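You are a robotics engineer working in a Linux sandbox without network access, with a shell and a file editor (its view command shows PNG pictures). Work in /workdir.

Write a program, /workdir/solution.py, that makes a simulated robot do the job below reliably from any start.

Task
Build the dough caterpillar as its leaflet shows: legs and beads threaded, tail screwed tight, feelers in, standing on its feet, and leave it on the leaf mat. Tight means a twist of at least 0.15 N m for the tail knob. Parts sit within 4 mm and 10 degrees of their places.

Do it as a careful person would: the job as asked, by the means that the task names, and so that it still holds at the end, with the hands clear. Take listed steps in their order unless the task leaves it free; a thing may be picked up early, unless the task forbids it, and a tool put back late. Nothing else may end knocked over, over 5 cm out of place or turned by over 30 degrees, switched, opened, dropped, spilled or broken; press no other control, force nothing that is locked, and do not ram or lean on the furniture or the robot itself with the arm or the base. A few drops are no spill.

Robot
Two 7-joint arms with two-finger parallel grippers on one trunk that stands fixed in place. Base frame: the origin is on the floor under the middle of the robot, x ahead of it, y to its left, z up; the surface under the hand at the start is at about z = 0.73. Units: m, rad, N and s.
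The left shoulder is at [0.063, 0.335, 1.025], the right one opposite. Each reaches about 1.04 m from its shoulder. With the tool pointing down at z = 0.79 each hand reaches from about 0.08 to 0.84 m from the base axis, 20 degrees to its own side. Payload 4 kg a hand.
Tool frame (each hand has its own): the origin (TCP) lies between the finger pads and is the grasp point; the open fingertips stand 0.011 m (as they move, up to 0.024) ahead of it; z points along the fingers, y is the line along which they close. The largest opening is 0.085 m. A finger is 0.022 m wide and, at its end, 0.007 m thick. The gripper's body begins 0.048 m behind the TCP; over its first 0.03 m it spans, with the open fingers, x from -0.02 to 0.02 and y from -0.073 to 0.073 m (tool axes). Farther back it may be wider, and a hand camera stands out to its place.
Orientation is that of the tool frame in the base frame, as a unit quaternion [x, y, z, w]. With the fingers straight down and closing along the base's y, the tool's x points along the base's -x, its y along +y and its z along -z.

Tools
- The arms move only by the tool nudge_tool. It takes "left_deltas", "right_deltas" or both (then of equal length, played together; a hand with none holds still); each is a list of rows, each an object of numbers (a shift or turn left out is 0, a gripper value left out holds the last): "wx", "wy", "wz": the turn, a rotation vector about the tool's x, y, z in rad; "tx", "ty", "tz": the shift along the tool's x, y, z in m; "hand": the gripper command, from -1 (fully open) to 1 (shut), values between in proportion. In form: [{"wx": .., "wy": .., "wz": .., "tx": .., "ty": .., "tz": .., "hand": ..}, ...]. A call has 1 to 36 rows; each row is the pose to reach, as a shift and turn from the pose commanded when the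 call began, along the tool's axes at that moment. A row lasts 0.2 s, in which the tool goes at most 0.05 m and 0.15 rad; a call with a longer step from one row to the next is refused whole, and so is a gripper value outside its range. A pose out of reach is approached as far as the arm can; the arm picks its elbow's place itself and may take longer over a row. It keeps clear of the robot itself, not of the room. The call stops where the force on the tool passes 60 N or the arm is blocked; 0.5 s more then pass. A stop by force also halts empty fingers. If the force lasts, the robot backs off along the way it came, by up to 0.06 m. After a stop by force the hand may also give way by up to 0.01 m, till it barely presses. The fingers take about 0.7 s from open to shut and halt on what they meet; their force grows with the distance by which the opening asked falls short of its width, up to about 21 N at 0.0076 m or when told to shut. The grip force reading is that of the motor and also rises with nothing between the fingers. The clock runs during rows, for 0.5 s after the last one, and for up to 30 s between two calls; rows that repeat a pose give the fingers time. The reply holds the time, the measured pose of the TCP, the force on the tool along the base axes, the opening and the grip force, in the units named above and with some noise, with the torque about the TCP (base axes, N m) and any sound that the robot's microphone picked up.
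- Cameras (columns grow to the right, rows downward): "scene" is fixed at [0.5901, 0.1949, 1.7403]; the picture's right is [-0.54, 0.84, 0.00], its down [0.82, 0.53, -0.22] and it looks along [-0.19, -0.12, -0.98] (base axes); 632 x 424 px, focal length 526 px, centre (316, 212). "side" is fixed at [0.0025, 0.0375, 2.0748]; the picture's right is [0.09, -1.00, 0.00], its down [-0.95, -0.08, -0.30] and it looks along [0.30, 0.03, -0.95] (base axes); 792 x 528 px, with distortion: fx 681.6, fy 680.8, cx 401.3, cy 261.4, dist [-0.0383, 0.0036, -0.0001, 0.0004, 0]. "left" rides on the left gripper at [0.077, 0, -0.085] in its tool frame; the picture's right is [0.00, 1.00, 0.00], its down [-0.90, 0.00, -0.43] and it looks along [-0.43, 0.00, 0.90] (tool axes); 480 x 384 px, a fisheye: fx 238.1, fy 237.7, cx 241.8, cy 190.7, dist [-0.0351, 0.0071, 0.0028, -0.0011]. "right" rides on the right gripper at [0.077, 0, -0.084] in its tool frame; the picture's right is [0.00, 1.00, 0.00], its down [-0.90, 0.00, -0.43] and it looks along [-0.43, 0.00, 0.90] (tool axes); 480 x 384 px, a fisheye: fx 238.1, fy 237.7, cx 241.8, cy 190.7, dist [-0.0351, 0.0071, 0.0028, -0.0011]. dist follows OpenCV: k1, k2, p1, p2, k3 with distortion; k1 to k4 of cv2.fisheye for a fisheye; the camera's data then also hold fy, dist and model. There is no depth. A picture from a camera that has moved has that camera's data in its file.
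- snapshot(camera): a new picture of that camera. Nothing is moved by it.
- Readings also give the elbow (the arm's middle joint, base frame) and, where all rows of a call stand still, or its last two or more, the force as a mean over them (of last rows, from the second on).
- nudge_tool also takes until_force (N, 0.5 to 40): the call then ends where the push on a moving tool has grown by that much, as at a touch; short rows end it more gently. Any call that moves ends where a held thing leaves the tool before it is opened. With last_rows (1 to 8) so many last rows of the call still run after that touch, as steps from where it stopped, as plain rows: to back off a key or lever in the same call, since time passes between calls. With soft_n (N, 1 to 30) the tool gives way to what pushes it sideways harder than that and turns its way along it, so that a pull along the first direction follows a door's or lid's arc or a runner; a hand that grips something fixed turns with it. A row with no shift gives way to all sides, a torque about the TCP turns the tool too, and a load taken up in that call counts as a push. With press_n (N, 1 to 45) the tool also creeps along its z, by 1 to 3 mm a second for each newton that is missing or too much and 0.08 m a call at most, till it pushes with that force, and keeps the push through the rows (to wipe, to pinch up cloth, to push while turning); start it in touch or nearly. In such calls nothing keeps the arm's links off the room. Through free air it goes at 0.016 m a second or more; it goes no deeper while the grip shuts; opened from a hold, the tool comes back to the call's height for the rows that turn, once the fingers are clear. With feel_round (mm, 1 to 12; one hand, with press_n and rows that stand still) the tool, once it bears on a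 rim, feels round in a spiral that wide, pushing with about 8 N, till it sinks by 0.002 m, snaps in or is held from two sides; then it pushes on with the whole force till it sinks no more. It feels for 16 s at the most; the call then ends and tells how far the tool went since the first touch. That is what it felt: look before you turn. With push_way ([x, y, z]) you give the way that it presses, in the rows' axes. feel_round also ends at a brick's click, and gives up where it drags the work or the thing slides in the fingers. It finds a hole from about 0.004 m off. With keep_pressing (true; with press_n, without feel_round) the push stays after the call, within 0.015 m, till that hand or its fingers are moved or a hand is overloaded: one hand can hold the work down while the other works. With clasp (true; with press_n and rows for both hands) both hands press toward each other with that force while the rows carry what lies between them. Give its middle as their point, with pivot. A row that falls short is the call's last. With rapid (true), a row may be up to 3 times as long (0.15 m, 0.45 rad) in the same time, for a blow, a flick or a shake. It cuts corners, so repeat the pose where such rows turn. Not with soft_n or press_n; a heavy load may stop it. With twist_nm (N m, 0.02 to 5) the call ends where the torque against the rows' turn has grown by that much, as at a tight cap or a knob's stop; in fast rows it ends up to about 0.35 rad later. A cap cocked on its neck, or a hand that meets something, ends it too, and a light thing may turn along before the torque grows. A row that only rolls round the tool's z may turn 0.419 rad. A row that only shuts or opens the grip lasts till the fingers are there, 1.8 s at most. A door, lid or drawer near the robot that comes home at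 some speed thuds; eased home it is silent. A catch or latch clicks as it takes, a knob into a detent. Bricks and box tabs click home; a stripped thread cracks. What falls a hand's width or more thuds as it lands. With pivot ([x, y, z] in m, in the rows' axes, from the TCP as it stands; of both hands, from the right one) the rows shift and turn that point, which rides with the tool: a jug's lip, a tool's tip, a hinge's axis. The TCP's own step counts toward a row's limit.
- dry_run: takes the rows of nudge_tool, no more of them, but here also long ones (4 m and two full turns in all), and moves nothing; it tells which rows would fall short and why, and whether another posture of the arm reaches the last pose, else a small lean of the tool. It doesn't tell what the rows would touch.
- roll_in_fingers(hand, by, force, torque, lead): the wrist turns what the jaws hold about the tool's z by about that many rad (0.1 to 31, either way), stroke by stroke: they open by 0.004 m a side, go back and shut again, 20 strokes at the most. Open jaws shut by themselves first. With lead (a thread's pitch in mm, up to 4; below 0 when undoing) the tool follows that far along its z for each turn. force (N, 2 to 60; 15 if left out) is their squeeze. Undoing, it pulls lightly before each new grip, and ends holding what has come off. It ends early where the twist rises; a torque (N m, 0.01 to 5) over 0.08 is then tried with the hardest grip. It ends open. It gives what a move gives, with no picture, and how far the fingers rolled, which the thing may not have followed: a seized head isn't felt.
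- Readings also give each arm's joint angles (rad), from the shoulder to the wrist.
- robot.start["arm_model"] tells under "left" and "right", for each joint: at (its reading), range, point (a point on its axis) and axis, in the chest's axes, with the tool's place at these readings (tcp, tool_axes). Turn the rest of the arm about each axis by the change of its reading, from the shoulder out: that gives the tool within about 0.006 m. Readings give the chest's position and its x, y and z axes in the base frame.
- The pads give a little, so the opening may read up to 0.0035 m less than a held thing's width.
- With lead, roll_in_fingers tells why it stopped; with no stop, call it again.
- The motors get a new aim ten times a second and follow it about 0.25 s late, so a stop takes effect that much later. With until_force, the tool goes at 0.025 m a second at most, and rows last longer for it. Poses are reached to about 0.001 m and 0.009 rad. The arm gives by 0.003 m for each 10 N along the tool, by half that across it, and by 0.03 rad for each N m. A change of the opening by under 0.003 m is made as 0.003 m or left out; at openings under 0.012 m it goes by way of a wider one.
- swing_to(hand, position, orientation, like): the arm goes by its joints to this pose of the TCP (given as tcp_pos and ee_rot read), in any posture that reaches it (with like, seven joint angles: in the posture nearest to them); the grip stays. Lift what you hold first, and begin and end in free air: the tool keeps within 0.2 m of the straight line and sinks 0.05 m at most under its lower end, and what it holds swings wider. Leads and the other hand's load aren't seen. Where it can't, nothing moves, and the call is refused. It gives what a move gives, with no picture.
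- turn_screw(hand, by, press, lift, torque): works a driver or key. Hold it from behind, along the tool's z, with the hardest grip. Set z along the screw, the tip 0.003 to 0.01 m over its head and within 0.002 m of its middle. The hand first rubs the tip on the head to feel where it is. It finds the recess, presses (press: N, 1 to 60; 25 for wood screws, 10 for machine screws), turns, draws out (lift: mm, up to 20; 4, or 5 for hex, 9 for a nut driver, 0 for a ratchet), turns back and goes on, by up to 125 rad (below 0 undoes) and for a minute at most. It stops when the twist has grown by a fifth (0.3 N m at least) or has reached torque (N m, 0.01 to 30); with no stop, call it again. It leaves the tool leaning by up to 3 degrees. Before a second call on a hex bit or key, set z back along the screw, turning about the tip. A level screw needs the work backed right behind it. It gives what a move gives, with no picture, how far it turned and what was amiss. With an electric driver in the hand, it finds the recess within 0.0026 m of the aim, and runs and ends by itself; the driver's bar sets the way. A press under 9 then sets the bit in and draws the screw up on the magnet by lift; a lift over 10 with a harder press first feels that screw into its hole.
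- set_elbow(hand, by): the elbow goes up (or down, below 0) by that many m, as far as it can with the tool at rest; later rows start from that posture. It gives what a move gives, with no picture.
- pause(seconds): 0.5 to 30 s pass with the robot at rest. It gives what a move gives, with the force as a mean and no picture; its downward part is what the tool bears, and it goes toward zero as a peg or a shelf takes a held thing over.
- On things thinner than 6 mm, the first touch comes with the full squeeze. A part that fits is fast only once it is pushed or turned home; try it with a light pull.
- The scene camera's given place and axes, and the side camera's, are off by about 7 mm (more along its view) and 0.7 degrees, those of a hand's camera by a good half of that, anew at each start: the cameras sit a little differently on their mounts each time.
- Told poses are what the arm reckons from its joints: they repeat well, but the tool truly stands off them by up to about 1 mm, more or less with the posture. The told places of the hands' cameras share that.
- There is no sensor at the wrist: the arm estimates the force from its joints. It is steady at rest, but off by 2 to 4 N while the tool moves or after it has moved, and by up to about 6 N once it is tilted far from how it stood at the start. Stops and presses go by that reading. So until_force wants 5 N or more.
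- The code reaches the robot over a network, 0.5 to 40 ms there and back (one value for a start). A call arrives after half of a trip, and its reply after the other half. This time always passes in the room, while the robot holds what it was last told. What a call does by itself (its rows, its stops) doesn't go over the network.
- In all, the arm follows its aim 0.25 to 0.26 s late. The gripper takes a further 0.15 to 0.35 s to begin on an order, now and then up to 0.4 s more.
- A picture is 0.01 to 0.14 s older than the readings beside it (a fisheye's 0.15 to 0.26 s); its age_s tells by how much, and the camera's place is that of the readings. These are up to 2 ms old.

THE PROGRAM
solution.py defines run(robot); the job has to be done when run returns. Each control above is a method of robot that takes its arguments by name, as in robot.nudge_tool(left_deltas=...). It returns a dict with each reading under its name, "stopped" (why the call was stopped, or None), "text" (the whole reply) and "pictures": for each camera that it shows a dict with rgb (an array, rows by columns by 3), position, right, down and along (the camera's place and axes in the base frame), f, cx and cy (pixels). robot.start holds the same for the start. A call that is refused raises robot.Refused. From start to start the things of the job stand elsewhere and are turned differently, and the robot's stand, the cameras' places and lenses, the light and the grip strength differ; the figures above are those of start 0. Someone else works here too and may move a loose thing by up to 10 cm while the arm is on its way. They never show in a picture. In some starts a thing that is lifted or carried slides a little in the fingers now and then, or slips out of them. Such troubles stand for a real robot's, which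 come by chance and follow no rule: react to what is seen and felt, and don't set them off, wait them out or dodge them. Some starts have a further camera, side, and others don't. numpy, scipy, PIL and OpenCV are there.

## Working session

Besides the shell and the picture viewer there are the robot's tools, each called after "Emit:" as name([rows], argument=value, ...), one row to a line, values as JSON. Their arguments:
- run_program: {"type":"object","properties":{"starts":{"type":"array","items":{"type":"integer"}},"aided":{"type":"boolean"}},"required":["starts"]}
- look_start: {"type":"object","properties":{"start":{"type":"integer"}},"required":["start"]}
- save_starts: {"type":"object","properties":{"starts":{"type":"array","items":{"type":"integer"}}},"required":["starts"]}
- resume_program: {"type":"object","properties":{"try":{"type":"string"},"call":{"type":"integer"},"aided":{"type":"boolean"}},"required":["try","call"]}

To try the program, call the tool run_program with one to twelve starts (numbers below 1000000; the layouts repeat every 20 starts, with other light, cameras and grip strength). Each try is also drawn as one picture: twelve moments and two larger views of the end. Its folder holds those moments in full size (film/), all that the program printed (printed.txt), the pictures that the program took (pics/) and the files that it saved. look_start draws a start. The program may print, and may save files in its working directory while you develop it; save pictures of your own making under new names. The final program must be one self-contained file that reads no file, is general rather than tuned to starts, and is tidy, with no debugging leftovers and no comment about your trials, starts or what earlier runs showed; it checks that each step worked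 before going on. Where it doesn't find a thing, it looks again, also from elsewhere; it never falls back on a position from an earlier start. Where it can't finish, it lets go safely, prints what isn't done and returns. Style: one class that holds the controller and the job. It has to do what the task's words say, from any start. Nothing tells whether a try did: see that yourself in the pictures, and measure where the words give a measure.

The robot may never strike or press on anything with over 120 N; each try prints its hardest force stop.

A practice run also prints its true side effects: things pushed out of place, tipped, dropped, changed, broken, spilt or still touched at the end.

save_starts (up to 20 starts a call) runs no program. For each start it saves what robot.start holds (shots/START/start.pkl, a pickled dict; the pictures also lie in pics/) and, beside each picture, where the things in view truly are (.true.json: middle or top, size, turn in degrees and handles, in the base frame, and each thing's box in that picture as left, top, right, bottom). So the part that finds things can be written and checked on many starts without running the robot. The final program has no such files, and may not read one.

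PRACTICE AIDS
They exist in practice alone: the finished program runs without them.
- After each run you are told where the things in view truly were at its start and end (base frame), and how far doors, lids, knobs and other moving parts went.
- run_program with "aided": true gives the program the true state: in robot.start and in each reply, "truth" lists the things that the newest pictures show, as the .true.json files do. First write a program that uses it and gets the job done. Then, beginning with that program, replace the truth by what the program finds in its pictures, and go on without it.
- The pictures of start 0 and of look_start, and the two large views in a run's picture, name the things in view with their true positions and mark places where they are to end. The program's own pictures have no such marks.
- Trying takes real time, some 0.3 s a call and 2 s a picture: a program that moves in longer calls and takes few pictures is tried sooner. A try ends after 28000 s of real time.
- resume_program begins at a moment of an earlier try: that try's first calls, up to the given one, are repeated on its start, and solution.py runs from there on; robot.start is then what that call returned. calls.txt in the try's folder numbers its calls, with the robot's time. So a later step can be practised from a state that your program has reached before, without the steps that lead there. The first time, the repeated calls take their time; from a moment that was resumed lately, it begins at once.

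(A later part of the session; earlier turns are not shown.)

```bash
cd /workdir; cat dev/d2.py dev/x55.py dev/lib.py dev/lg.sh dev/t56.py; diff -r dev/src_053 src; diff dev/src_051/f_control.py dev/src_053/f_control.py | head -120
```

```text
import pickle as _pk, time as _time, inspect as _insp, traceback as _tb
_LOG=open('log.txt','w')
np.set_printoptions(precision=2,suppress=True,linewidth=220)
def _six(F): return np.r_[origin(F)/MM,turn_of(F)/DEG].round(1)
def log(*a): print(*a,file=_LOG,flush=True)
def _callers(n=3):
    names=[f.function for f in _insp.stack(0)[2:9] if not f.function.startswith('<') and f.function not in('look','call','play','move','wrapped')]
    return '<'.join(names[:n])
_fit=fit
def fit(views,shape,guess,slack,*a,**k):
    pose,score=_fit(views,shape,guess,slack,*a,**k)
    c=_insp.currentframe().f_back.f_code.co_name
    if c in('pick_up','find_top','face_work','find_holes'):
        log(f'      fit {c} score {score:.2f} shift {(origin(pose)-origin(guess))/MM} turn {turn_of(pose@inv(guess))/DEG} -> {origin(pose)/MM}')
    if c=='look_at_load': DEV.steady=score
    return pose,score
_is=is_there
def is_there(views,part,pose):
    p,score=_fit(views,part.shape,pose,(1,1,2,1,1,2),(3,2)); cov=[cover(v,posed(part.shape,p),part.colour) for v in views]
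    r=_is(views,part,pose)
    if r or score>0.3 or min(cov)>0.3: log(f'      is_there {part.colour} z {pose[2,3]:.3f} score {score:.2f} cover {np.array(cov)} dz {(p[2,3]-pose[2,3])/MM:.1f} {r}')
    return r
_hf=has_feeler
def has_feeler(views,place):
    pose,score=_fit(views,feeler(34),place,(4,4,2,8,8,.1)); r=_hf(views,place)
    if score>0.25: log(f'      has_feeler score {score:.2f} off {origin(inv(place)@pose)/MM} cover {np.array([cover(v,posed(FEELER[:1],pose),"red") for v in views])} {r}')
    return r
_fp=find_parts
def find_parts(views,kind,mat):
    r=_fp(views,kind,mat); log(f'      find_parts {kind} {len(views)} views:',[(_six(p)[:2].tolist(),round(heading_of(p)/DEG),'up' if stands(p) else 'LYING') for p in r]); return r
class Dev(Builder):
    n=0; ncall=0; weak=0
    def t(self): return f"[{self.readings['t']:.0f}s c{self.ncall}]"
    def call(self,name,**k):
        self.ncall+=1
        super().call(name,**k); r=self.readings
        if r['stopped'] or name not in('nudge_tool','pause'):
            h=k.get('hand') or ('left' if 'left_deltas' in k else 'right')
            extra=[l for l in r['text'].split('\n') if l.startswith(('fingers','strokes','stopped','sound'))]
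            log('     ',self.t(),name,_callers(2),h,r[h+'_tcp_pos'],'F',r[h+'_contact_force'],'w',r[h+'_gripper_width'],[e[:110] for e in extra])
        if name=='set_elbow': log('      elbows',r['left_elbow'],r['right_elbow'])
        if r['left_elbow'][1]>0.37: log('      ELBOW',self.t(),_callers(2),r['left_elbow'])
        for l in r['text'].split('\n'):
            if 'sound' in l.lower() or 'heard' in l.lower(): log('      SOUND',self.t(),l)
    def play(self,hand,steps,**o):
        wanted=self.aims[hand]@frame(steps[-1][:3],steps[-1][3:])
        r=super().play(hand,steps,**o); e=inv(wanted)@self.tool(hand)
        if not r and (norm(origin(e))>1.5*MM or norm(turn_of(e))>1*DEG): log('      off',self.t(),_callers(2),hand,_six(e),'q',self.joints(hand)[0])
        return r
    def grip(self,hand,opening):
        super().grip(hand,opening)
        if self.opening(hand)>opening+0.0005 and opening<0.08: log('      grip',self.t(),hand,_callers(1),round(opening,4),'->',self.opening(hand),self.readings[hand+'_finger_force'])
    def grip_force(self,hand):
        f=super().grip_force(hand); log('      force',self.t(),hand,round(f,2),self.opening(hand)); return f
    def state(self): return {k:v for k,v in vars(self).items() if k not in('robot','views','readings')}
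    def look(self,hand):
        self.call("pause", seconds=0.5)
        r=self.robot.snapshot(camera=hand); p=r['pictures'][hand]; tag=_callers(2); self.ncall+=1
        q=dict(p); q['rgb']=cv2.imencode('.png',p['rgb'])[1]
        _pk.dump((q,{k:v for k,v in self.readings.items() if k!='pictures'},r.get('truth'),self.state()),open(f'snap_{self.n:03d}_{hand}_{tag.replace("<","-")}.pkl','wb'))
        log(f'    look {self.n}',self.t(),hand,tag); self.n+=1; self.truth=r.get('truth')
        return make_view(p, self.tool(hand), self.opening(hand), self.mounts.get(hand))
    def look_at_load(self,load,*a):
        before=load.held; v=super().look_at_load(load,*a); self.last_load=load
        log('      held %.2f'%self.steady,_six(load.grip@load.held),'change',_six(inv(before)@load.held),'w',self.opening(load.hand),self.true_off(self.tool(load.hand)@load.held,load.part)); return v
    def true_off(self,pose,part):
        if not self.truth: return ''
        c=(pose@frame({'brown':(0.01,0,0)}.get(part.colour,(0,0,-0.0215) if part is PARTS['feeler'] else (0,0,0))))[:3,3]
        t=min((t for t in self.truth if 'centre' in t),key=lambda t:norm(np.array(t['centre'])-c))
        return f"true-est {(np.array(t['centre'])-c)/MM} tilt {t.get('tilt')} yaw {t['yaw']} vs {heading_of(pose)/DEG:.0f}"
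    def plan(self,errand,poses):
        p=super().plan(errand,poses); G=p.pose@p.grip
        log(f"    plan {errand.kind} {p.hand} cost {p.cost:.1f} toll {p.toll:.1f} from {origin(p.pose)[:2]/MM} heading {heading_of(G)/DEG:.0f} lean {np.arccos(-G[2,2])/DEG:.0f} to {origin(p.end)/MM} heading {heading_of(p.end@p.grip)/DEG:.0f} {'high' if p.route[0][2,3]>1 else ''}"); return p
    def find_turn(self,hand):
        super().find_turn(hand); log('      turn',round(heading_of(self.body)/DEG,1),[(t['centre'],t['yaw']) for t in self.truth or [] if 'head' in t['name']])
    def survey(self):
        super().survey()
        log('SURVEY',self.t(),_time.strftime('%H:%M:%S'),'count',self.count,'body',origin(self.body)/MM,round(heading_of(self.body)/DEG,1),'squared',self.squared,'tight',self.tight,'feelers',self.feelers,'mat',_six(self.mat)[[0,1,5]],'leaflet',round((self.leaflet.low[1]+self.leaflet.high[1])/2,3),'next',[n for n,_ in self.steps_left()[:1]])
        if self.count>=7 and self.truth: log('        truth',[(t['name'][:5],[round(c*1000) for c in t['centre']],t['yaw'],t.get('tilt',0)) for t in self.truth if 'centre' in t and any(k in t['name'] for k in('head','leg','knob'))])
        self.surveys=getattr(self,'surveys',0)+1; key=(self.count,self.squared,self.tight,len(self.feelers),stands(self.body))
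        self.same=self.same+1 if key==getattr(self,'key',0) else 0; self.key=key
        if self.same>MAX_SAME: _print('stuck'); raise SystemExit
        _pk.dump(self.state(),open(f'state_{self.ncall:04d}.pkl','wb'))
_print=print
def print(*a,**k):
    if 'file' in k: return _print(*a,**k)
    _print(DEV.t(),*a); log('PRINT',DEV.t(),*a)
    if str(a[0]).startswith('Setback'):
        log(''.join(_tb.format_exc().splitlines(True)[-14:-1:1]) if 0 else [f.name for f in _tb.extract_tb(__import__('sys').exc_info()[2])])
        DEV.setbacks+=1
        if DEV.setbacks>=MAX_SETBACKS: raise SystemExit
MAX_SETBACKS=5
MAX_SAME=4
RESUME=None
def run(robot):
    global DEV
    if RESUME and robot.start['t']>1:
        state=_pk.loads(RESUME); DEV=Dev.__new__(Dev); vars(DEV).update(state); DEV.robot=robot; DEV.readings=robot.start; DEV.views=[]
    else: DEV=Dev(robot)
    DEV.setbacks=0; DEV.truth=None
    try: DEV.build()
    except SystemExit: _print('given up')
    log('END',DEV.t(),_time.strftime('%H:%M:%S'))
def run(robot):
    global DEV
    DEV=b=Dev(robot); b.setbacks=0; b.truth=None
    b.survey()
    def true(p):
        t=min((t for t in b.truth if 'centre' in t),key=lambda t:norm(np.array(t['centre'])-origin(p)))
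        return t
    n=0
    for kind in ('blue','orange','red'):
        for pose in b.find_loose(kind):
            if pose[1,3]<-0.33: continue
            for ask,grips in ((40,0),(39,0),(40,1)):
                PARTS[kind].squeeze=ask*MM; b.tried=[]
                try:
                    load=b.fetch(errand_to([moved(pose,LIFT*UP)],LIFT,kind,BEAD_GRIPS[grips]),[pose]); h=load.hand
                    r=b.readings; s=f"w {b.opening(h)/MM:.1f} F {r[h+'_finger_force']} push {r[h+'_contact_force']} dz {(b.tool(h)-load.pose@load.grip)[2,3]/MM:.1f}"
                    b.move(h,moved(b.aims[h],0.06*UP),speed=0.15); f=Builder.grip_force(b,h); before=load.held
                    b.look_at_load(load); est=b.tool(h)@load.held; t=true(est)
                    log('##',kind,h,ask,grips,s,f'| up w {b.opening(h)/MM:.1f} F {f:.2f} change',_six(inv(before)@load.held),'true-est',((np.array(t['centre'])-origin(est))/MM).round(1),'tilt',t.get('tilt'))
                    b.set_down(load,load.pose); b.grip(h,0.064); b.move(h,moved(b.aims[h],0.08*UP))
                except RuntimeError as e: log('## ERR',kind,ask,grips,e); b.rest()
            b.rest()
import sys,glob,pickle,json,os,time
sys.path.insert(0,'/workdir/dev')
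src=''.join(open(f).read() for f in sorted(glob.glob('/workdir/src/[a-y]_*.py')))
open(f'/workdir/job{os.getpid()}.tmp','w').write(src); os.replace(f'/workdir/job{os.getpid()}.tmp','/workdir/job.py')
sys.path.insert(0,'/workdir')
from job import *
import job
from snaps import sheet,snap
np.set_printoptions(precision=4,suppress=True,linewidth=200)
def tool_of(rd,h): return frame(rd[h+'_tcp_pos'],Rotation.from_quat(rd[h+'_ee_rot']).as_rotvec())
def start_view(s,h,mount=None):
    st=pickle.load(open(f'/workdir/shots/{s}/start.pkl','rb'))
    v=make_view(st['pictures'][h],tool_of(st,h),st[h+'_gripper_width'],mount); v.raw=st['pictures'][h]['rgb']
    return v,json.load(open(f'/workdir/shots/{s}/pics/000_{h}.true.json'))['things']
def snap_view(run,n,mounts=None):
    f=glob.glob(f'/workdir/runs/{run:03d}_*/snap_{n:03d}_*')[0]; h='left' if '_left_' in f else 'right'
    p,rd,tr=pickle.load(open(f,'rb'))
    v=make_view(p,tool_of(rd,h),rd[h+'_gripper_width'],mounts[h] if mounts else None); v.raw=p['rgb']; v.hand=h; v.tag=os.path.basename(f)[5:-4]
    return v,tr
def colour_at(v,C):
    px=project(v,np.array([C+[.016*np.cos(a),.016*np.sin(a),.012] for a in range(6)]))
    c=sample(v,px[None]); return max(('blue','orange','red'),key=lambda k:coloured(c,k).sum())
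def true_pose(t):
    C=np.array(t.get('centre',t.get('top'))); a=t['yaw']*DEG; n=t['name']
    if n=='leaf mat': return upright(C,a+np.pi/2)
    if n=='leg piece': return upright(C-0.01*toward(a),a)
    if n=='caterpillar head': return upright([*C[:2],0.753],a)
    if n=='feeler': return upright(C+0.0215*UP,a)
    return upright(C,a)
def true_shape(v,t):
    n=t['name']
    if n=='dough bead': return PARTS[colour_at(v,np.array(t['centre']))].shape
    return {'leg piece':LEG,'caterpillar head':body_shape(0),'feeler':FEELER,'tail knob':KNOB}.get(n)
def draw(v,shape,zoom=4,hidden=None,crop=True,size=None,reach=2,gamma=0.8):
    pts,px,nm,mx=outline(v,shape+v.blanks)
    im=(255*(v.raw/255.)**gamma).astype('u1')
    if not len(px): return im
    off,w=edges(v,px,nm,mx,reach)
    lo=np.maximum(px.min(0)-12,0).astype(int) if crop else np.array([0,0]); hi=(px.max(0)+12).astype(int) if crop else np.array([480,384])
    im=im[lo[1]:hi[1],lo[0]:hi[0]]
    if size: zoom=size/max(im.shape[:2])
    im=cv2.resize(im,None,fx=zoom,fy=zoom,interpolation=cv2.INTER_CUBIC)
    for p,o,k in zip(px,off,w):
        q=((p-lo+0.5)*zoom-0.5); cv2.circle(im,tuple(np.round(q*8).astype(int)),9,(0,255,0) if k>.5 and abs(o)<1 else (255,0,255),-1,cv2.LINE_AA,3)
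    return im
def show(ims,cols=4,names=None,out='/workdir/v/a.png'): cv2.imwrite(out,sheet(ims,cols,names)[...,::-1])
def six(F): return np.r_[origin(F)/MM,turn_of(F)/DEG].round(2)
def run_view(folder,n,mounts):
    f=glob.glob(f'/workdir/runs/{folder}/snap_{n:03d}_*')[0]; h='left' if '_left_' in f else 'right'
    p,rd,tr=pickle.load(open(f,'rb'))
    v=make_view(p,tool_of(rd,h),rd[h+'_gripper_width'],mounts[h]); v.raw=p['rgb']; v.hand=h; v.tag=os.path.basename(f)[5:-4]; v.rd=rd
    return v,tr
MOUNTS=pickle.load(open('/workdir/v/mounts2.pkl','rb'))
NAMES={'leg':'leg piece','knob':'tail knob','feeler':'feeler','blue':'dough bead','orange':'dough bead','red':'dough bead'}
def yaw_of(p): return np.arctan2(p[1,0],p[0,0])
def shot(folder,n):
    f=(glob.glob(f'/workdir/runs/{folder}/snap_{n:03d}_*') or glob.glob(f'/workdir/runs/{folder}*/snap_{n:03d}_*'))[0]; h='left' if '_left_' in f else 'right'
    p,rd,tr,st=pickle.load(open(f,'rb')); p['rgb']=cv2.imdecode(p['rgb'],1)
    v=make_view(p,tool_of(rd,h),rd[h+'_gripper_width'],st['mounts'].get(h)); v.raw=p['rgb']; v.hand=h; v.tag=os.path.basename(f)[5:-4]; v.rd=rd; v.truth=tr; v.st=Record(**st)
    return v
def builder_of(v):
    b=Builder.__new__(Builder); vars(b).update(vars(v.st)); b.readings=v.rd; b.views=[]; return b
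def raws(folder,ns,cols=4):
    vs=[shot(folder,n) for n in ns]; show([v.raw for v in vs],cols,[v.tag[:40] for v in vs])
#!/bin/bash
# lg.sh folder fromcall tocall
python3 - "$@" <<'P'
import sys,re
f,a,b=sys.argv[1],int(sys.argv[2]),int(sys.argv[3]); c=0
for l in open(f'/workdir/runs/{f}/log.txt'):
    m=re.search(r's c(\d+)\]',l)
    if m: c=int(m.group(1))
    if a<=c<=b and not re.search(r'look \d+ .*(survey<|look_at_load)|is_there|swing_to|^\[.build',l):
        l=re.sub(r' +',' ',l.rstrip()).replace('the force on the tool changed by as much as was asked; the commanded pose now l','TOUCH').replace('; the commanded pose is now the measured one','')
        l=re.sub(r' mat \[.*?\] leaflet \S+| \d\d:\d\d:\d\d|tight False feelers \[\]','',l)
        print(l[:190])
P
import glob,re,sys
for d in sorted(glob.glob(f'runs/{sys.argv[1]}_start*'),key=lambda s:int(s.split('start')[1])):
    L=open(d+'/log.txt').read().split('\n'); out=[]; kind=None; S=0
    for l in L:
        m=re.match(r'\s+plan (\w+) (\w+) cost ([\d.inf]+) toll ([\d.inf]+) .* lean (\d+) to \[\s*(\S+)\s+(\S+)\s+(\S+?)\s*\]',l)
        if m: kind=m[1]; lean=m[5]; cost=m[3]; aside=float(m[8])<900
        m=re.match(r'\s+force \[(\d+)s c\d+\] (\w+) ([\d.]+) ([\d.]+)',l)
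        if m:
            if kind=='leg': S=float(m[3]); out.append(f'LEG')
            else: out.append(f'{kind[:2]}{m[2][0]}/{lean}{">" if aside else ""}:{float(m[3]):.2f}@{float(m[4])*1000:.1f}')
        if l.startswith('PRINT'):
            out.append('SLIP' if 'left the tool' in l else 'weak' if 'get hold' in l else 'moved' if 'no longer' in l else 'LOST' if 'lost' in l else l[15:50])
    print(d[5:],'S',S,' '.join(out)); print()
diff -r dev/src_053/b_shapes.py src/b_shapes.py
103,104c103,104
<     the opening with which the fingers come, what they shut to at one try after another, and
<     the least that they read with it gripped.
---
>     the opening with which the fingers come, what they shut to, and the least that they read with
>     it gripped.
114c114
<                         patch=(25, 65), opening=48, squeezes=[0], gripped=25),
---
>                         patch=(25, 65), opening=48, squeeze=0, gripped=25),
116c116
<                          patch=(24, 50), opening=55, squeezes=[0], gripped=28),
---
>                          patch=(24, 50), opening=55, squeeze=0, gripped=28),
118c118
<                            patch=(9, 23), opening=35, squeezes=[9], gripped=11),
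---
>                            patch=(9, 23), opening=35, squeeze=9, gripped=11),
121c121
<                             patch=(32, 68), opening=64, squeezes=[40, 40, 38.5], gripped=37)
---
>                             patch=(32, 68), opening=64, squeeze=40, gripped=37)
diff -r dev/src_053/f_control.py src/f_control.py
96d95
<         self.weak = 0                  # how many of them gave no hold
350a350
>         """Jaws that shut on a soft part may crush it: they are set above it and slid down over it."""
351a352
>         above = frame(22 * MM * part.soft * UP)
354c355
<         self.ease_in(hand, load.pose @ load.grip)
---
>         self.ease_in(hand, above @ load.pose @ load.grip)
359,362c360,364
<             self.move(hand, pose @ load.grip, speed=0.02)
<         self.grip(hand, part.squeezes[:self.weak + 1][-1])
<         if self.grip_force(hand) < 1.15 or not self.spans(load):
<             self.weak += 1
---
>             self.move(hand, above @ pose @ load.grip, speed=0.02)
>         self.grip(hand, part.squeeze)
>         if part.soft:
>             self.move(hand, load.pose @ load.grip, speed=0.015, until_force=15)
>         if self.grip_force(hand) < 0.0 or not self.spans(load):
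413c415
<             self.tried, self.weak = [], 0
---
>             self.tried = []
24c24,25
< THREAD, FREE_RUN = 41.0, 33.0          # how far the knob turns in all, and surely freely
---
> THREAD, FREE_RUN = 41.0, 34.0          # how far the knob turns in all, and surely freely
> STROKE = 3.3                           # how far the wrist turns it at one go
70,72d70
< HEAD_GRIP = grip_on((0, 0, 2 * MM), 8, 50 * DEG)
< FACING = {"left": 15 * DEG, "right": 0.0}      # the heading with which a hand faces the head
< STAND_OFF = frame((0, 0, -0.11))               # from the grip on the head to a look at it
74a73,77
> # The same in the head's frame, where the standing work is held from the side.
> HEAD_GRIP = grip_on((0, 0, 2 * MM), 8, 50 * DEG)
> TOE_GRIP = WAIST @ upright((0, 0, 0), np.pi) @ grip_on((-29.3 * MM, 0, 0), 6, 45 * DEG)
> STAND_OFF = frame((0, 0, -0.11))               # from such a grip to a look at the work
> FACING = {"left": 15 * DEG, "right": 0.0}      # the heading with which a hand faces the head
78,79c81,82
< HOLDS = {"head": (51, (45, 41.5), 11), "knob": (32, (0,), 0),
<          "waist": (33, (37.2, 34, 30.8, 27.6), 4)}
---
> HOLDS = {"head": (51, (45, 41.5), 11), "knob": (32, (0,), 0), "leg": (28, (0,), 0),
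>          "toes": (56, (46,), 0), "waist": (33, (37.2, 34, 30.8, 27.6), 4)}
90d92
<         self.holder = None             # the hand that holds the head
93a96
>         self.weak = 0                  # how many of them gave no hold
96c99
<         self.squared = False           # whether the head's turn about the rod is known
---
>         self.squared = False           # whether the work has been seen to stand right
189d191
<         self.holder = None
233,235c235,237
<         expected = [] if self.body is None else [self.body]
<         body = self.search("head", lambda views: find_body(views, self.count, expected))[0]
<         if not expected or apart(body, self.body) > 10 * MM:
---
>         body = self.search("head", lambda views: find_body(views, self.count, self.body))[0]
>         distance, angle = (np.inf, np.inf) if self.body is None else difference(body, self.body)
>         if distance > 10 * MM or angle > 10 * DEG:
237c239
<         elif apart(body, self.body) > 3 * MM:
---
>         elif distance > 3 * MM:
243c245,246
<         elif self.count < len(ORDER):
---
>         else:
>             self.count = min(self.count, len(ORDER) - 1)   # a loose knob may have come off again
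266,268c269,272
<         return (find_obstacles(self.loose(self.views))
<                 + [self.leaflet, obstacle((0, 1), (SIDE, 2), (0, 2)),
<                    obstacle(*LOOKOUTS[other(hand)][0][:2], (CLEAR + 0.04, 2), 0.1)]
---
>         x, y, _ = LOOKOUTS[other(hand)][0]
>         other_arm = [obstacle(x, y, (CLEAR + 0.04, 2), 0.1), obstacle((0.1, x), y, (1.36, 2), 0.06)]
>         return (find_obstacles(self.loose(self.views)) + other_arm
>                 + [self.leaflet, obstacle((0, 1), (SIDE, 2), (0, 2))]
290c294
<             raise RuntimeError(f"no grip suits the {errand.kind} as it lies")
---
>             return Record(cost=np.inf, toll=0, pose=poses[0])
294,296c298,300
<             2 * (apart(grasps, failed) < 0.03) * (grasps[:, :3, 1] @ failed[:3, 1]) ** 4
<             for failed in self.tried)
<         for hand in [other(self.holder)] if self.holder else HANDS:
---
>             3 * (apart(grasps, failed) < 0.03) * (grasps[:, :3, 1] @ failed[:3, 1]) ** 2
>             for failed in self.tried[-3:])
>         for hand in HANDS:
327,328c331
<             hand = load.hand
<             if load.cost - load.toll > RECKLESS:
---
>             if load.cost >= load.toll + RECKLESS:
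330c333,334
<             if not self.holder and other(hand) not in self.resting:
---
>             hand = load.hand
>             if other(hand) not in self.resting:
348,349c352
<         turn = 0.1 if part.round and abs(load.pose[2, 2]) > 0.7 else 8
<         load.pose, _ = fit(views, part.shape, load.pose, (2, 2, 0.3, 0.1, 0.1, turn))
---
>         load.pose, _ = fit_loose(views, part, part.shape, load.pose, 2, 8, (8, 5, 3, 2, 2))
353,354c356
<         pose, _ = fit(views + near, part.shape, load.pose, (1, 1, 0.2, 0.1, 0.1, turn / 2),
<                       (4, 3, 2, 2))
---
>         pose, _ = fit_loose(views + near, part, part.shape, load.pose, 1, 4, (4, 3, 2, 2))
358,366c360,365
<         for attempt, squeeze in enumerate(part.squeezes):
<             if attempt:
<                 self.grip(hand, part.opening)
<             self.grip(hand, squeeze)
<             if self.grip_force(hand) > 0.75 and self.spans(load):
<                 position = origin(inv(self.tool(hand)) @ load.pose) * (1, 0, 1)
<                 load.held = placed(inv(load.grip), position)
<                 return load
<         raise RuntimeError(f"the {hand} hand doesn't get hold of its part")
---
>         self.grip(hand, part.squeezes[:self.weak + 1][-1])
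>         if self.grip_force(hand) < 1.15 or not self.spans(load):
>             self.weak += 1
>             raise RuntimeError(f"the {hand} hand doesn't get hold of its part")
>         load.held = placed(inv(load.grip), origin(inv(self.tool(hand)) @ load.pose) * (1, 0, 1))
>         return load
414c413
<             self.tried = []
---
>             self.tried, self.weak = [], 0
440c439
<             ways += [on_its_side(part.lying * UP, heading * DEG) for heading in (-90, -135, 180)]
---
>             ways += [tipped(part.lying * UP, heading * DEG) for heading in (-90, -135, 180)]
453c452
<         return (load.cost - load.toll > AWKWARD and stands(self.body)
---
>         return (load.cost > load.toll + AWKWARD and stands(self.body)
```

```bash
cd /workdir; ls -t dev/x*.py | head -30; for f in $(ls -t dev/x*.py | head -8); do echo "=== $f"; grep -n -i "ask\|grip(" $f | head -8 | cut -c1-220; done
```

```text
dev/x55.py
dev/x54.py
dev/x43.py
dev/x39.py
dev/x38.py
dev/x31.py
dev/x32.py
dev/x30.py
dev/x1.py
=== dev/x55.py
12:            for ask,grips in ((40,0),(39,0),(40,1)):
13:                PARTS[kind].squeeze=ask*MM; b.tried=[]
19:                    log('##',kind,h,ask,grips,s,f'| up w {b.opening(h)/MM:.1f} F {f:.2f} change',_six(inv(before)@load.held),'true-est',((np.array(t['centre'])-origin(est))/MM).round(1),'tilt',t.get('tilt'))
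20:                    b.set_down(load,load.pose); b.grip(h,0.064); b.move(h,moved(b.aims[h],0.08*UP))
21:                except RuntimeError as e: log('## ERR',kind,ask,grips,e); b.rest()
=== dev/x54.py
5:    ask=(38.5 if start in (35,27,25,6,34) else 39.2)*MM
7:    b.survey(); _print('cwd',start,ask)
9:        if not 0.037<opening<0.042: return Dev.grip(b,hand,opening)
12:            Builder.grip(b,hand,ask); r=b.readings
15:            Builder.grip(b,hand,0.064)
16:        log('##',ask,kind,*out); raise KeyError
20:        def grip(self,hand,opening):
21:            return trial(hand,opening) if 0.037<opening<0.042 else Dev.grip(self,hand,opening)
=== dev/x43.py
12:    b.grip('left',0); rd('start',True)
18:            b.grip(h,0.042); rd('open'); b.roll(h,b.joints(h)[0,6]-2.3); b.grip(h,0); rd('regrip',True); continue
21:    b.grip(h,0.042); rd('open',True)
=== dev/x39.py
7:    b.travel(hand, b.body @ over); b.grip(hand,0.04)
10:    for ask in (3,2.5,2,3.5,4):
13:            b.grip(hand,[0.04,0.03,0.02][k%3])
14:            t=b.readings['t']; Builder.grip(b,hand,ask*MM); r=b.readings; b.call('pause',seconds=1); r2=b.readings
16:        _print(ask,' '.join(out))
=== dev/x38.py
9:    for ask in (50,49,48,47,46):
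12:            b.grip(hand,[0.085,0.07,0.062][k%3])
13:            t=b.readings['t']; Builder.grip(b,hand,ask*MM); r=b.readings
15:        _print(ask,' '.join(out))
=== dev/x31.py
4:    def order(h,asks):
5:        t=b.readings['t']; b.call('nudge_tool',**{h+'_deltas':[{'hand':1-2*a*MM/WIDE} for a in asks]})
7:    for seq in ASKS:
10:            b.grip('right',0.052)
11:            for asks in seq: o=order('right',asks)
17:    for (kind,pose),seq in zip(beads,ASKS):
23:                for asks in seq: o=order(h,asks)
25:                b.grip(h,0.052)
=== dev/x32.py
=== dev/x30.py
23:    b.grip('right',0); _p(b.readings['right_finger_force'],b.opening('right'))
25:    b.grip('right',0.038); _p(b.readings['right_finger_force'],b.opening('right'))
26:    b.grip('right',0); _p(b.readings['right_finger_force'],b.opening('right'))
27:    b.grip('right',0.085); _p(b.readings['right_finger_force'],b.opening('right'))
```

```bash
cd /workdir; python3 dev/t56.py 053; grep -h "##" runs/055_start*/log.txt | cut -c1-210
```

```text
053_start3 S 26.57 LEG SLIP LEG SLIP LEG LEG SLIP moved LEG LEG blr/40:1.60@40.5 orr/40:1.43@40.5 LEG SLIP LEG weak

053_start6 S 40.8 LEG blr/40:2.37@39.3 orr/40:1.00@40.3 weak orr/40:0.90@40.3 weak orl/40:2.40@39.3 LEG LEG rer/40:2.07@39.3 blr/40:1.43@40.3 LEG orr/0:1.63@38.9 knr/0:40.90@31.5 fel/0>:23.70@14.1 fel/0>:26.20@14.7 06] The caterpillar is built and st

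053_start9 S 26.73 LEG LEG blr/40:0.93@40.5 weak blr/40:2.30@39.9 orr/40:1.70@39.9 LEG rer/40:1.30@40.8 blr/40:1.17@40.5 LEG orl/0:1.43@40.8 knr/0:27.07@31.5 fel/0>:16.77@14.7 fel/0>:17.20@14.7 86] The caterpillar is built and st

053_start12 S 39.67 LEG blr/40:0.47@40.8 weak blr/40:1.03@40.8 weak blr/40:1.77@38.8 orr/40:1.13@40.8 weak orl/40:0.67@40.8 weak orr/0>:1.80@39.1 orr/40:1.10@40.8 weak orr/40:0.93@40.8 weak

053_start25 S 34.87 LEG blr/40:1.47@40.3 SLIP moved bll/40:0.10@40.3 weak bll/40:0.47@40.3 weak blr/40:1.73@39.1 SLIP blr/40:2.43@39.1 orr/40:1.50@40.3 LEG LEG rer/40:1.70@40.3 bll/40:1.60@39.1 LEG orl/0:1.13@40.3 weak

053_start27 S 28.5 LEG blr/40:1.30@40.5 orr/40:1.50@40.8 SLIP orr/40:1.53@40.8 LEG LEG rer/40:1.83@40.8 SLIP rer/40:2.23@39.9 LOST rer/40:0.57@40.8 weak rer/40:2.43@40.5 SLIP rer/40:0.67@40.8 weak

053_start34 S 44.63 LEG blr/40:1.53@39.5 orl/40:1.80@39.3 LEG rer/40:0.50@40.8 weak rer/40:1.87@39.5 blr/40:0.53@40.0 weak bll/40:2.37@39.3 LEG orr/0:2.87@39.3 SLIP orr/0:2.40@39.3 knr/0:44.73@31.7 fel/0>:29.27@14.8 fel/0>:27.30@14.8 95] Setback: there is no safe way t 99] Setback: there is no safe way t 03] Setback: there is no safe way t

053_start35 S 21.1 LEG blr/40:0.93@40.8 weak bll/40:0.93@40.8 weak moved bll/40:2.23@39.6 orr/40:1.20@40.8 LEG SLIP LEG LEG rer/40:1.03@40.8 weak rer/40:1.10@40.8 weak

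053_start36 S 22.13 LEG blr/40:0.73@40.4 weak blr/40:0.90@40.8 weak bll/0>:2.57@39.6 blr/40:0.10@40.0 weak blr/40:1.83@40.8 orr/40:1.43@40.8 LEG rer/40:1.57@40.0 blr/40:1.10@40.8 weak bll/40:0.77@40.8 weak moved

053_start37 S 27.93 LEG blr/40:0.87@40.3 weak bll/40:1.40@39.6 orr/40:0.10@40.3 weak orr/40:2.40@39.2 LEG LEG rer/40:2.03@40.0 bll/40:1.83@40.9 LEG orl/0:1.40@40.9 knr/0:27.80@32.0 fel/0>:16.73@14.8 fel/0>:16.93@14.8 04] The caterpillar is built and st

053_start38 S 34.93 LEG blr/40:1.77@40.5 moved orl/0>:1.30@40.5 orr/40:0.33@40.9 weak orr/40:0.43@40.5 weak moved orr/40:2.13@39.1 LEG LEG rer/40:1.40@40.5 blr/40:1.33@40.5 LEG orr/0:1.00@40.5 weak orr/0:0.60@40.5 weak

053_start39 S 25.03 LEG blr/40:1.10@40.3 weak bll/40:1.00@40.9 weak bll/40:2.40@39.7 orr/40:1.17@40.9 LEG weak LEG LEG rer/40:1.27@40.9 blr/40:0.70@41.2 weak blr/40:1.13@40.3 weak moved

## blue left 40 0 w 40.0 F 0.6 push [2.3, 1.4, 1.1] dz -0.2 | up w 40.0 F 0.50 change [ 0.3 -0.2  0.9  0.1  0.4 -0. ] true-est [ 0.1 -2.  -1.2] tilt 0
## blue right 39 0 w 39.6 F 0.6 push [-2.7, 0.0, 2.1] dz 0.2 | up w 39.6 F 1.17 change [-0.1  0.  -9.5  0.  -0.8  0. ] true-est [-0.4 -1.8  0.3] tilt 25
## blue left 40 1 w 40.4 F 1.5 push [0.4, 2.0, 0.8] dz 0.5 | up w 40.4 F 1.13 change [-0.1  0.  -0.1 -0.  -0.   0. ] true-est [0.1 0.8 0.4] tilt 0
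## blue left 40 0 w 39.2 F 2.6 push [1.2, 1.8, 1.7] dz 0.4 | up w 39.2 F 2.37 change [ 0.1  0.   0.2 -0.  -0.1  0. ] true-est [-0.5 -1.5 -0.6] tilt 0
## blue left 39 0 w 39.6 F 2.6 push [-0.2, 2.9, 0.9] dz 12.0 | up w 39.6 F 2.33 change [ 0.3  0.   3.1 -0.  -0.8 -0. ] true-est [-0.7 -1.3 -0.6] tilt 0
## ERR blue 40 1 the right hand has lost its part
## ERR orange 40 0 the left hand has lost its part
## ERR orange 39 0 there is no safe way to take the orange
## ERR orange 40 1 there is no safe way to take the orange
## orange right 40 0 w 40.0 F 2.0 push [-0.3, -1.4, 4.0] dz 1.6 | up w 40.0 F 1.53 change [ 0.2  0.2  0.7  0.1 -0.8  0. ] true-est [ 0.3 -1.7 -0.7] tilt 0
## orange right 39 0 w 39.6 F 2.2 push [-0.4, -0.9, 0.6] dz 11.6 | up w 39.6 F 2.10 change [ 0.4  0.2  4.9 -0.  -0.8  0. ] true-est [ 0.3 -1.7 -1.5] tilt 1
## orange right 40 1 w 40.0 F 2.9 push [1.1, -0.6, 3.9] dz 1.1 | up w 40.0 F 1.90 change [ 0.1 -0.   0.1 -0.   0.3  0. ] true-est [-0.2 -0.  -0.3] tilt 0
## ERR red 40 0 the right hand has lost its part
## red right 39 0 w 39.6 F 0.4 push [-0.6, 0.7, 2.6] dz 0.1 | up w 39.6 F 0.40 change [-0.1  0.2 -7.8 -0.  -0.8 -0. ] true-est [ 1.1 -1.7 -0.4] tilt 22
## ERR red 40 1 the right hand has lost its part
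## blue right 40 0 w 40.0 F 1.2 push [1.1, -1.9, 2.3] dz 0.2 | up w 39.6 F 1.43 change [-0.  -0.  -0.1 -0.  -0.  -0. ] true-est [-0.3  0.3 -1.1] tilt 0
## ERR blue 39 0 the right hand has lost its part
## blue left 40 1 w 40.4 F 2.1 push [-0.9, -1.0, 4.9] dz 0.5 | up w 40.4 F 1.50 change [ 0.  -0.1  0.   0.  -0.   0. ] true-est [ 0.5  0.5 -0.3] tilt 0
## blue left 40 0 w 41.2 F 1.3 push [1.1, -1.8, 1.9] dz 0.5 | up w 40.8 F 1.07 change [ 0.  -0.   0.1 -0.  -0.1 -0. ] true-est [-1.7  0.7 -1.3] tilt 0
## blue left 39 0 w 40.0 F 1.8 push [1.5, -2.2, 4.4] dz 0.7 | up w 40.0 F 1.97 change [ 0. -0. -0. -0.  0.  0.] true-est [-2.1 -0.1 -0.6] tilt 0
## blue left 40 1 w 40.8 F 1.1 push [-0.5, -1.4, 6.2] dz 0.2 | up w 40.4 F 0.90 change [ 0.  0.  0. -0.  0. -0.] true-est [ 0.1 -1.3 -1. ] tilt 0
## orange left 40 0 w 40.4 F 0.8 push [-1.5, -3.5, 3.3] dz 0.6 | up w 40.0 F 1.13 change [ 0.   0.  -0.   0.  -0.1 -0. ] true-est [ 0.5 -0.4 -0.8] tilt 0
## orange left 39 0 w 39.6 F 1.4 push [0.3, -2.7, 3.3] dz 0.0 | up w 39.6 F 1.23 change [-0.  -0.  -0.   0.  -0.1  0. ] true-est [-0.2 -0.8 -0. ] tilt 0
## orange left 40 1 w 40.4 F 1.1 push [-0.6, -0.2, 5.0] dz 0.1 | up w 40.0 F 1.27 change [-0.1 -0.  -0.  -0.  -0.   0. ] true-est [-0.3  0.4 -0.3] tilt 0
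## orange right 40 0 w 40.8 F 1.5 push [0.7, -3.1, 2.7] dz 0.3 | up w 40.4 F 1.60 change [ 0.2 -0.1  1.2  0.  -0.8 -0. ] true-est [-2.3 -0.9 -0.9] tilt 0
## orange right 39 0 w 39.6 F 1.1 push [2.0, -2.0, 1.0] dz 0.4 | up w 39.6 F 1.57 change [ 0.   0.   0.1 -0.  -0.1 -0. ] true-est [ 0.4  0.5 -0.9] tilt 0
## orange right 40 1 w 40.8 F 1.0 push [0.6, -1.6, 1.4] dz 0.2 | up w 40.8 F 1.27 change [-0.1  0.  -0.1 -0.  -0.1  0. ] true-est [ 0.4  0.1 -0.8] tilt 0
## red right 40 0 w 40.8 F 1.4 push [0.1, -2.1, 1.8] dz 0.4 | up w 40.8 F 1.23 change [ 0.2 -0.3  0.5  0.  -0.8 -0. ] true-est [-0.9  2.  -1. ] tilt 0
## red right 39 0 w 39.6 F 2.0 push [-0.6, -2.5, 3.5] dz 0.2 | up w 39.3 F 0.93 change [-0.   0.  -0.1  0.  -0.1 -0. ] true-est [ 0.5 -0.6 -0.8] tilt 0
## red right 40 1 w 40.8 F 1.3 push [0.2, -2.0, 1.7] dz 0.7 | up w 40.8 F 1.00 change [ 0.1 -0.1  0.1 -0.   0.2 -0. ] true-est [-0.1 -0.1 -0.9] tilt 0
## blue left 40 0 w 40.0 F 2.3 push [1.1, -0.9, 2.2] dz 0.6 | up w 40.0 F 2.20 change [ 0.2  0.4  0.6 -0.1 -0.8  0. ] true-est [ 1.1  1.9 -0.7] tilt 0
## ERR blue 39 0 the left hand has lost its part
## blue left 40 1 w 40.3 F 1.1 push [1.1, -0.8, 0.8] dz 0.5 | up w 40.3 F 0.73 change [ 0.2 -0.   0.1  0.  -0.   0. ] true-est [-0.5  0.7 -0. ] tilt 0
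## blue right 40 0 w 40.3 F 0.9 push [-0.7, -0.8, -2.3] dz -0.5 | up w 40.0 F 1.13 change [ 0.5 -0.  -0.3 -0.3 -0.4 -0. ] true-est [-2.5  1.6 -0.5] tilt 0
## blue right 39 0 w 39.2 F 1.8 push [0.8, -0.2, 0.6] dz -0.1 | up w 39.2 F 1.70 change [ 0.3  0.2 -0.9 -0.4 -0.   0. ] true-est [-0.7  0.8  0.3] tilt 0
## blue right 40 1 w 40.3 F 1.1 push [-0.5, 0.7, -1.2] dz 0.1 | up w 40.3 F 1.10 change [-0.  -0.   1.4 -0.2 -0.8 -0. ] true-est [-0.5 -0.  -1.5] tilt 0
## orange left 40 0 w 39.6 F 2.5 push [1.4, -0.6, 1.5] dz 0.0 | up w 39.6 F 2.23 change [ 0.1  0.   0.2  0.  -0.1  0. ] true-est [1.4 2.  0.4] tilt 0
## ERR orange 39 0 the left hand has lost its part
## orange left 40 1 w 40.9 F 1.6 push [1.8, -1.2, 0.7] dz -0.0 | up w 40.9 F 1.00 change [ 0.1  0.   0.1 -0.   0.1 -0. ] true-est [0.3 0.2 0.1] tilt 0
## orange right 40 0 w 40.3 F 0.6 push [1.1, -1.4, -2.5] dz -0.1 | up w 40.3 F 1.30 change [ 0.4 -0.5  0.7  0.2 -0.4  0. ] true-est [-2.5  0.6 -1.2] tilt 0
## orange right 39 0 w 39.6 F 1.4 push [-0.3, 0.0, -0.2] dz -0.0 | up w 39.6 F 1.27 change [ 0.   0.   0.1  0.  -0.   0. ] true-est [-1.   0.6 -0.8] tilt 0
## orange right 40 1 w 40.3 F 1.5 push [-0.9, 1.1, -1.2] dz 0.1 | up w 40.3 F 1.23 change [ 0.1  0.   0.1 -0.   0.2 -0. ] true-est [ 0.8  0.4 -0.3] tilt 0
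## red right 40 0 w 40.9 F 1.4 push [1.0, -0.6, -1.6] dz 0.2 | up w 40.9 F 1.27 change [ 0.   0.   0.1 -0.  -0.1  0. ] true-est [-2.9 -1.3 -0.5] tilt 0
## ERR red 39 0 the right hand has lost its part
## red right 40 1 w 40.3 F 2.1 push [-0.2, -0.1, -0.4] dz 0.4 | up w 40.0 F 1.63 change [ 0.2  0.   0.2 -0.   0.2 -0. ] true-est [ 0.5 -0.4 -0.6] tilt 0
## ERR blue 40 0 the right hand has lost its part
## blue right 39 0 w 39.7 F 1.6 push [-1.5, -0.3, 1.0] dz -0.0 | up w 39.7 F 1.23 change [ 0.  -0.1  0.1  0.  -0.   0. ] true-est [-0.2  0.3 -0.8] tilt 0
## blue right 40 1 w 39.7 F 2.3 push [0.1, 0.6, 2.7] dz 0.3 | up w 39.7 F 1.13 change [ 0.6 -0.   0.4 -0.1  0.4  0. ] true-est [ 0.4  0.2 -0.9] tilt 0
## blue left 40 0 w 39.9 F 2.1 push [-0.5, 0.5, 2.4] dz -0.1 | up w 39.9 F 1.80 change [ 0.2 -0.2  0.6 -0.1 -0.8  0. ] true-est [-2.6 -1.2 -1.2] tilt 0
## blue left 39 0 w 39.7 F 2.4 push [0.5, 0.7, 4.6] dz 0.7 | up w 39.3 F 2.13 change [ 0.2 -0.2  0.5 -0.  -0.8  0. ] true-est [-3.5 -1.4 -1.3] tilt 0
## blue right 40 1 w 40.3 F 1.0 push [-1.1, 0.9, 2.0] dz -0.2 | up w 40.3 F 1.17 change [-0.  -0.1  2.3  0.  -0.8 -0. ] true-est [ 0.7  1.  -1.5] tilt 0
## orange left 40 0 w 40.3 F 0.8 push [-1.0, -0.3, 0.2] dz 0.4 | up w 40.3 F 0.90 change [ 0.1 -0.1 -1.8  0.   0.4  0. ] true-est [-1.  -1.5  0.3] tilt 8
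## orange left 39 0 w 39.3 F 2.1 push [-0.8, 0.0, 1.9] dz 0.6 | up w 38.9 F 1.67 change [ 0.   0.   0.1 -0.  -0.1 -0. ] true-est [ 0.  -0.3 -0.9] tilt 0
## orange left 40 1 w 40.3 F 1.0 push [-2.1, -0.5, 3.4] dz 0.9 | up w 40.3 F 1.10 change [ 0.1 -0.1  0.1  0.   0.1  0. ] true-est [-1.4 -0.5 -0.3] tilt 0
## orange right 40 0 w 38.9 F 1.9 push [-2.0, -0.1, 3.3] dz 0.4 | up w 38.9 F 1.90 change [ 0.  -0.   0.   0.  -0.1  0. ] true-est [-0.6  0.4 -0.4] tilt 0
## orange right 39 0 w 39.3 F 2.3 push [-0.4, 1.3, 2.0] dz -0.2 | up w 39.3 F 1.73 change [ 0.   0.   0.1  0.  -0.2  0. ] true-est [ 0.3 -0.  -0. ] tilt 0
## orange right 40 1 w 40.3 F 1.1 push [-0.5, 1.4, 2.4] dz 0.9 | up w 40.3 F 1.10 change [ 0. -0.  0.  0. -0.  0.] true-est [ 0.9  0.1 -0.2] tilt 0
## red right 40 0 w 39.3 F 1.6 push [-1.5, 0.0, 3.5] dz 0.4 | up w 39.3 F 1.70 change [ 0. -0. -0.  0. -0.  0.] true-est [ 0.1 -1.2 -0.5] tilt 0
## red right 39 0 w 39.7 F 0.8 push [-1.8, -1.2, 2.6] dz 0.3 | up w 39.7 F 1.20 change [-0.  -0.  -0.1  0.  -0.1  0. ] true-est [ 2.2 -1.2 -0.5] tilt 0
## red right 40 1 w 39.9 F 1.1 push [-0.2, -0.1, 1.4] dz 0.7 | up w 39.9 F 1.07 change [-0.1 -0.1 -0.1 -0.  -0.1  0. ] true-est [ 0.4  0.3 -0.4] tilt 0
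```

```bash
cd /workdir; cat dev/x31.py dev/x54.py; ls runs | grep -E "^03[0-3]|^054" | tr '\n' ' '; for d in runs/031_* runs/032_*; do echo $d; head -c 2500 $d/printed.txt; done | cut -c1-250 | head -90
```

```text
def run(robot):
    global DEV
    b=DEV=Dev(robot); b.setbacks=0; b.truth=None
    def order(h,asks):
        t=b.readings['t']; b.call('nudge_tool',**{h+'_deltas':[{'hand':1-2*a*MM/WIDE} for a in asks]})
        return f"{b.opening(h)/MM:.1f}/{b.readings[h+'_finger_force']}"+('!' if b.readings['stopped'] else '')+f"({b.readings['t']-t:.1f})"
    for seq in ASKS:
        out=[]
        for k in range(3):
            b.grip('right',0.052)
            for asks in seq: o=order('right',asks)
            b.call('pause',seconds=0.5); out.append(o+f" {b.opening('right')/MM:.1f} |")
        log('  ## free',seq,*out)
    b.survey()
    beads=[(k,p) for k in('red','orange','blue') for p in find_parts(b.loose(b.views),k,b.mat) if stands(p)]
    Dev.holds=lambda self,load: True
    for (kind,pose),seq in zip(beads,ASKS):
        PARTS[kind].squeeze=52*MM; out=[]
        try:
            e=errand_to([moved(pose,0.1*UP)],0.02,kind,BEAD_GRIPS[0])
            load=b.fetch(e,[pose]); h=load.hand
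            for k in range(20):
                for asks in seq: o=order(h,asks)
                out.append(o)
                b.grip(h,0.052)
        except RuntimeError as e: log('ERR',e)
        log('  ##',kind,seq,*out)
        b.rest()
def run(robot):
    global DEV
    import os
    start=int(os.getcwd().split('start')[-1]) if 'start' in os.getcwd() else -1
    ask=(38.5 if start in (35,27,25,6,34) else 39.2)*MM
    DEV=b=Dev(robot); b.setbacks=0; b.truth=None
    b.survey(); _print('cwd',start,ask)
    def trial(hand,opening):
        if not 0.037<opening<0.042: return Dev.grip(b,hand,opening)
        out=[]
        for k in range(7):
            Builder.grip(b,hand,ask); r=b.readings
            first=f"{r[hand+'_gripper_width']*1000:.1f}/{r[hand+'_finger_force']:.1f}{'!' if r['stopped'] else ''}"
            f=Builder.grip_force(b,hand); out.append(f"{first}>{b.opening(hand)*1000:.1f}/{f:.1f}")
            Builder.grip(b,hand,0.064)
        log('##',ask,kind,*out); raise KeyError
    Dev.trial=staticmethod(trial); type(b).grip0=Dev.grip
    b.state=None; del b.state
    class D(Dev):
        def grip(self,hand,opening):
            return trial(hand,opening) if 0.037<opening<0.042 else Dev.grip(self,hand,opening)
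    b.__class__=D
    for kind in ('blue','orange','red'):
        for pose in b.find_loose(kind):
            if pose[1,3]<-0.33: continue
            try: b.fetch(errand_to([moved(pose,LIFT*UP)],LIFT,kind,BEAD_GRIPS[0]),[pose])
            except KeyError: pass
            except RuntimeError as e: log('ERR',e)
            b.rest()
030_start1 030_start11 031_start1 031_start11 032_start11 032_start13 032_start2 033_start11 033_start13 054_start12 054_start13 054_start25 054_start27 054_start34 054_start35 054_start36 054_start37 054_start38 054_start6 runs/031_start1
runs/031_start11
runs/032_start11
runs/032_start13
runs/032_start2
```

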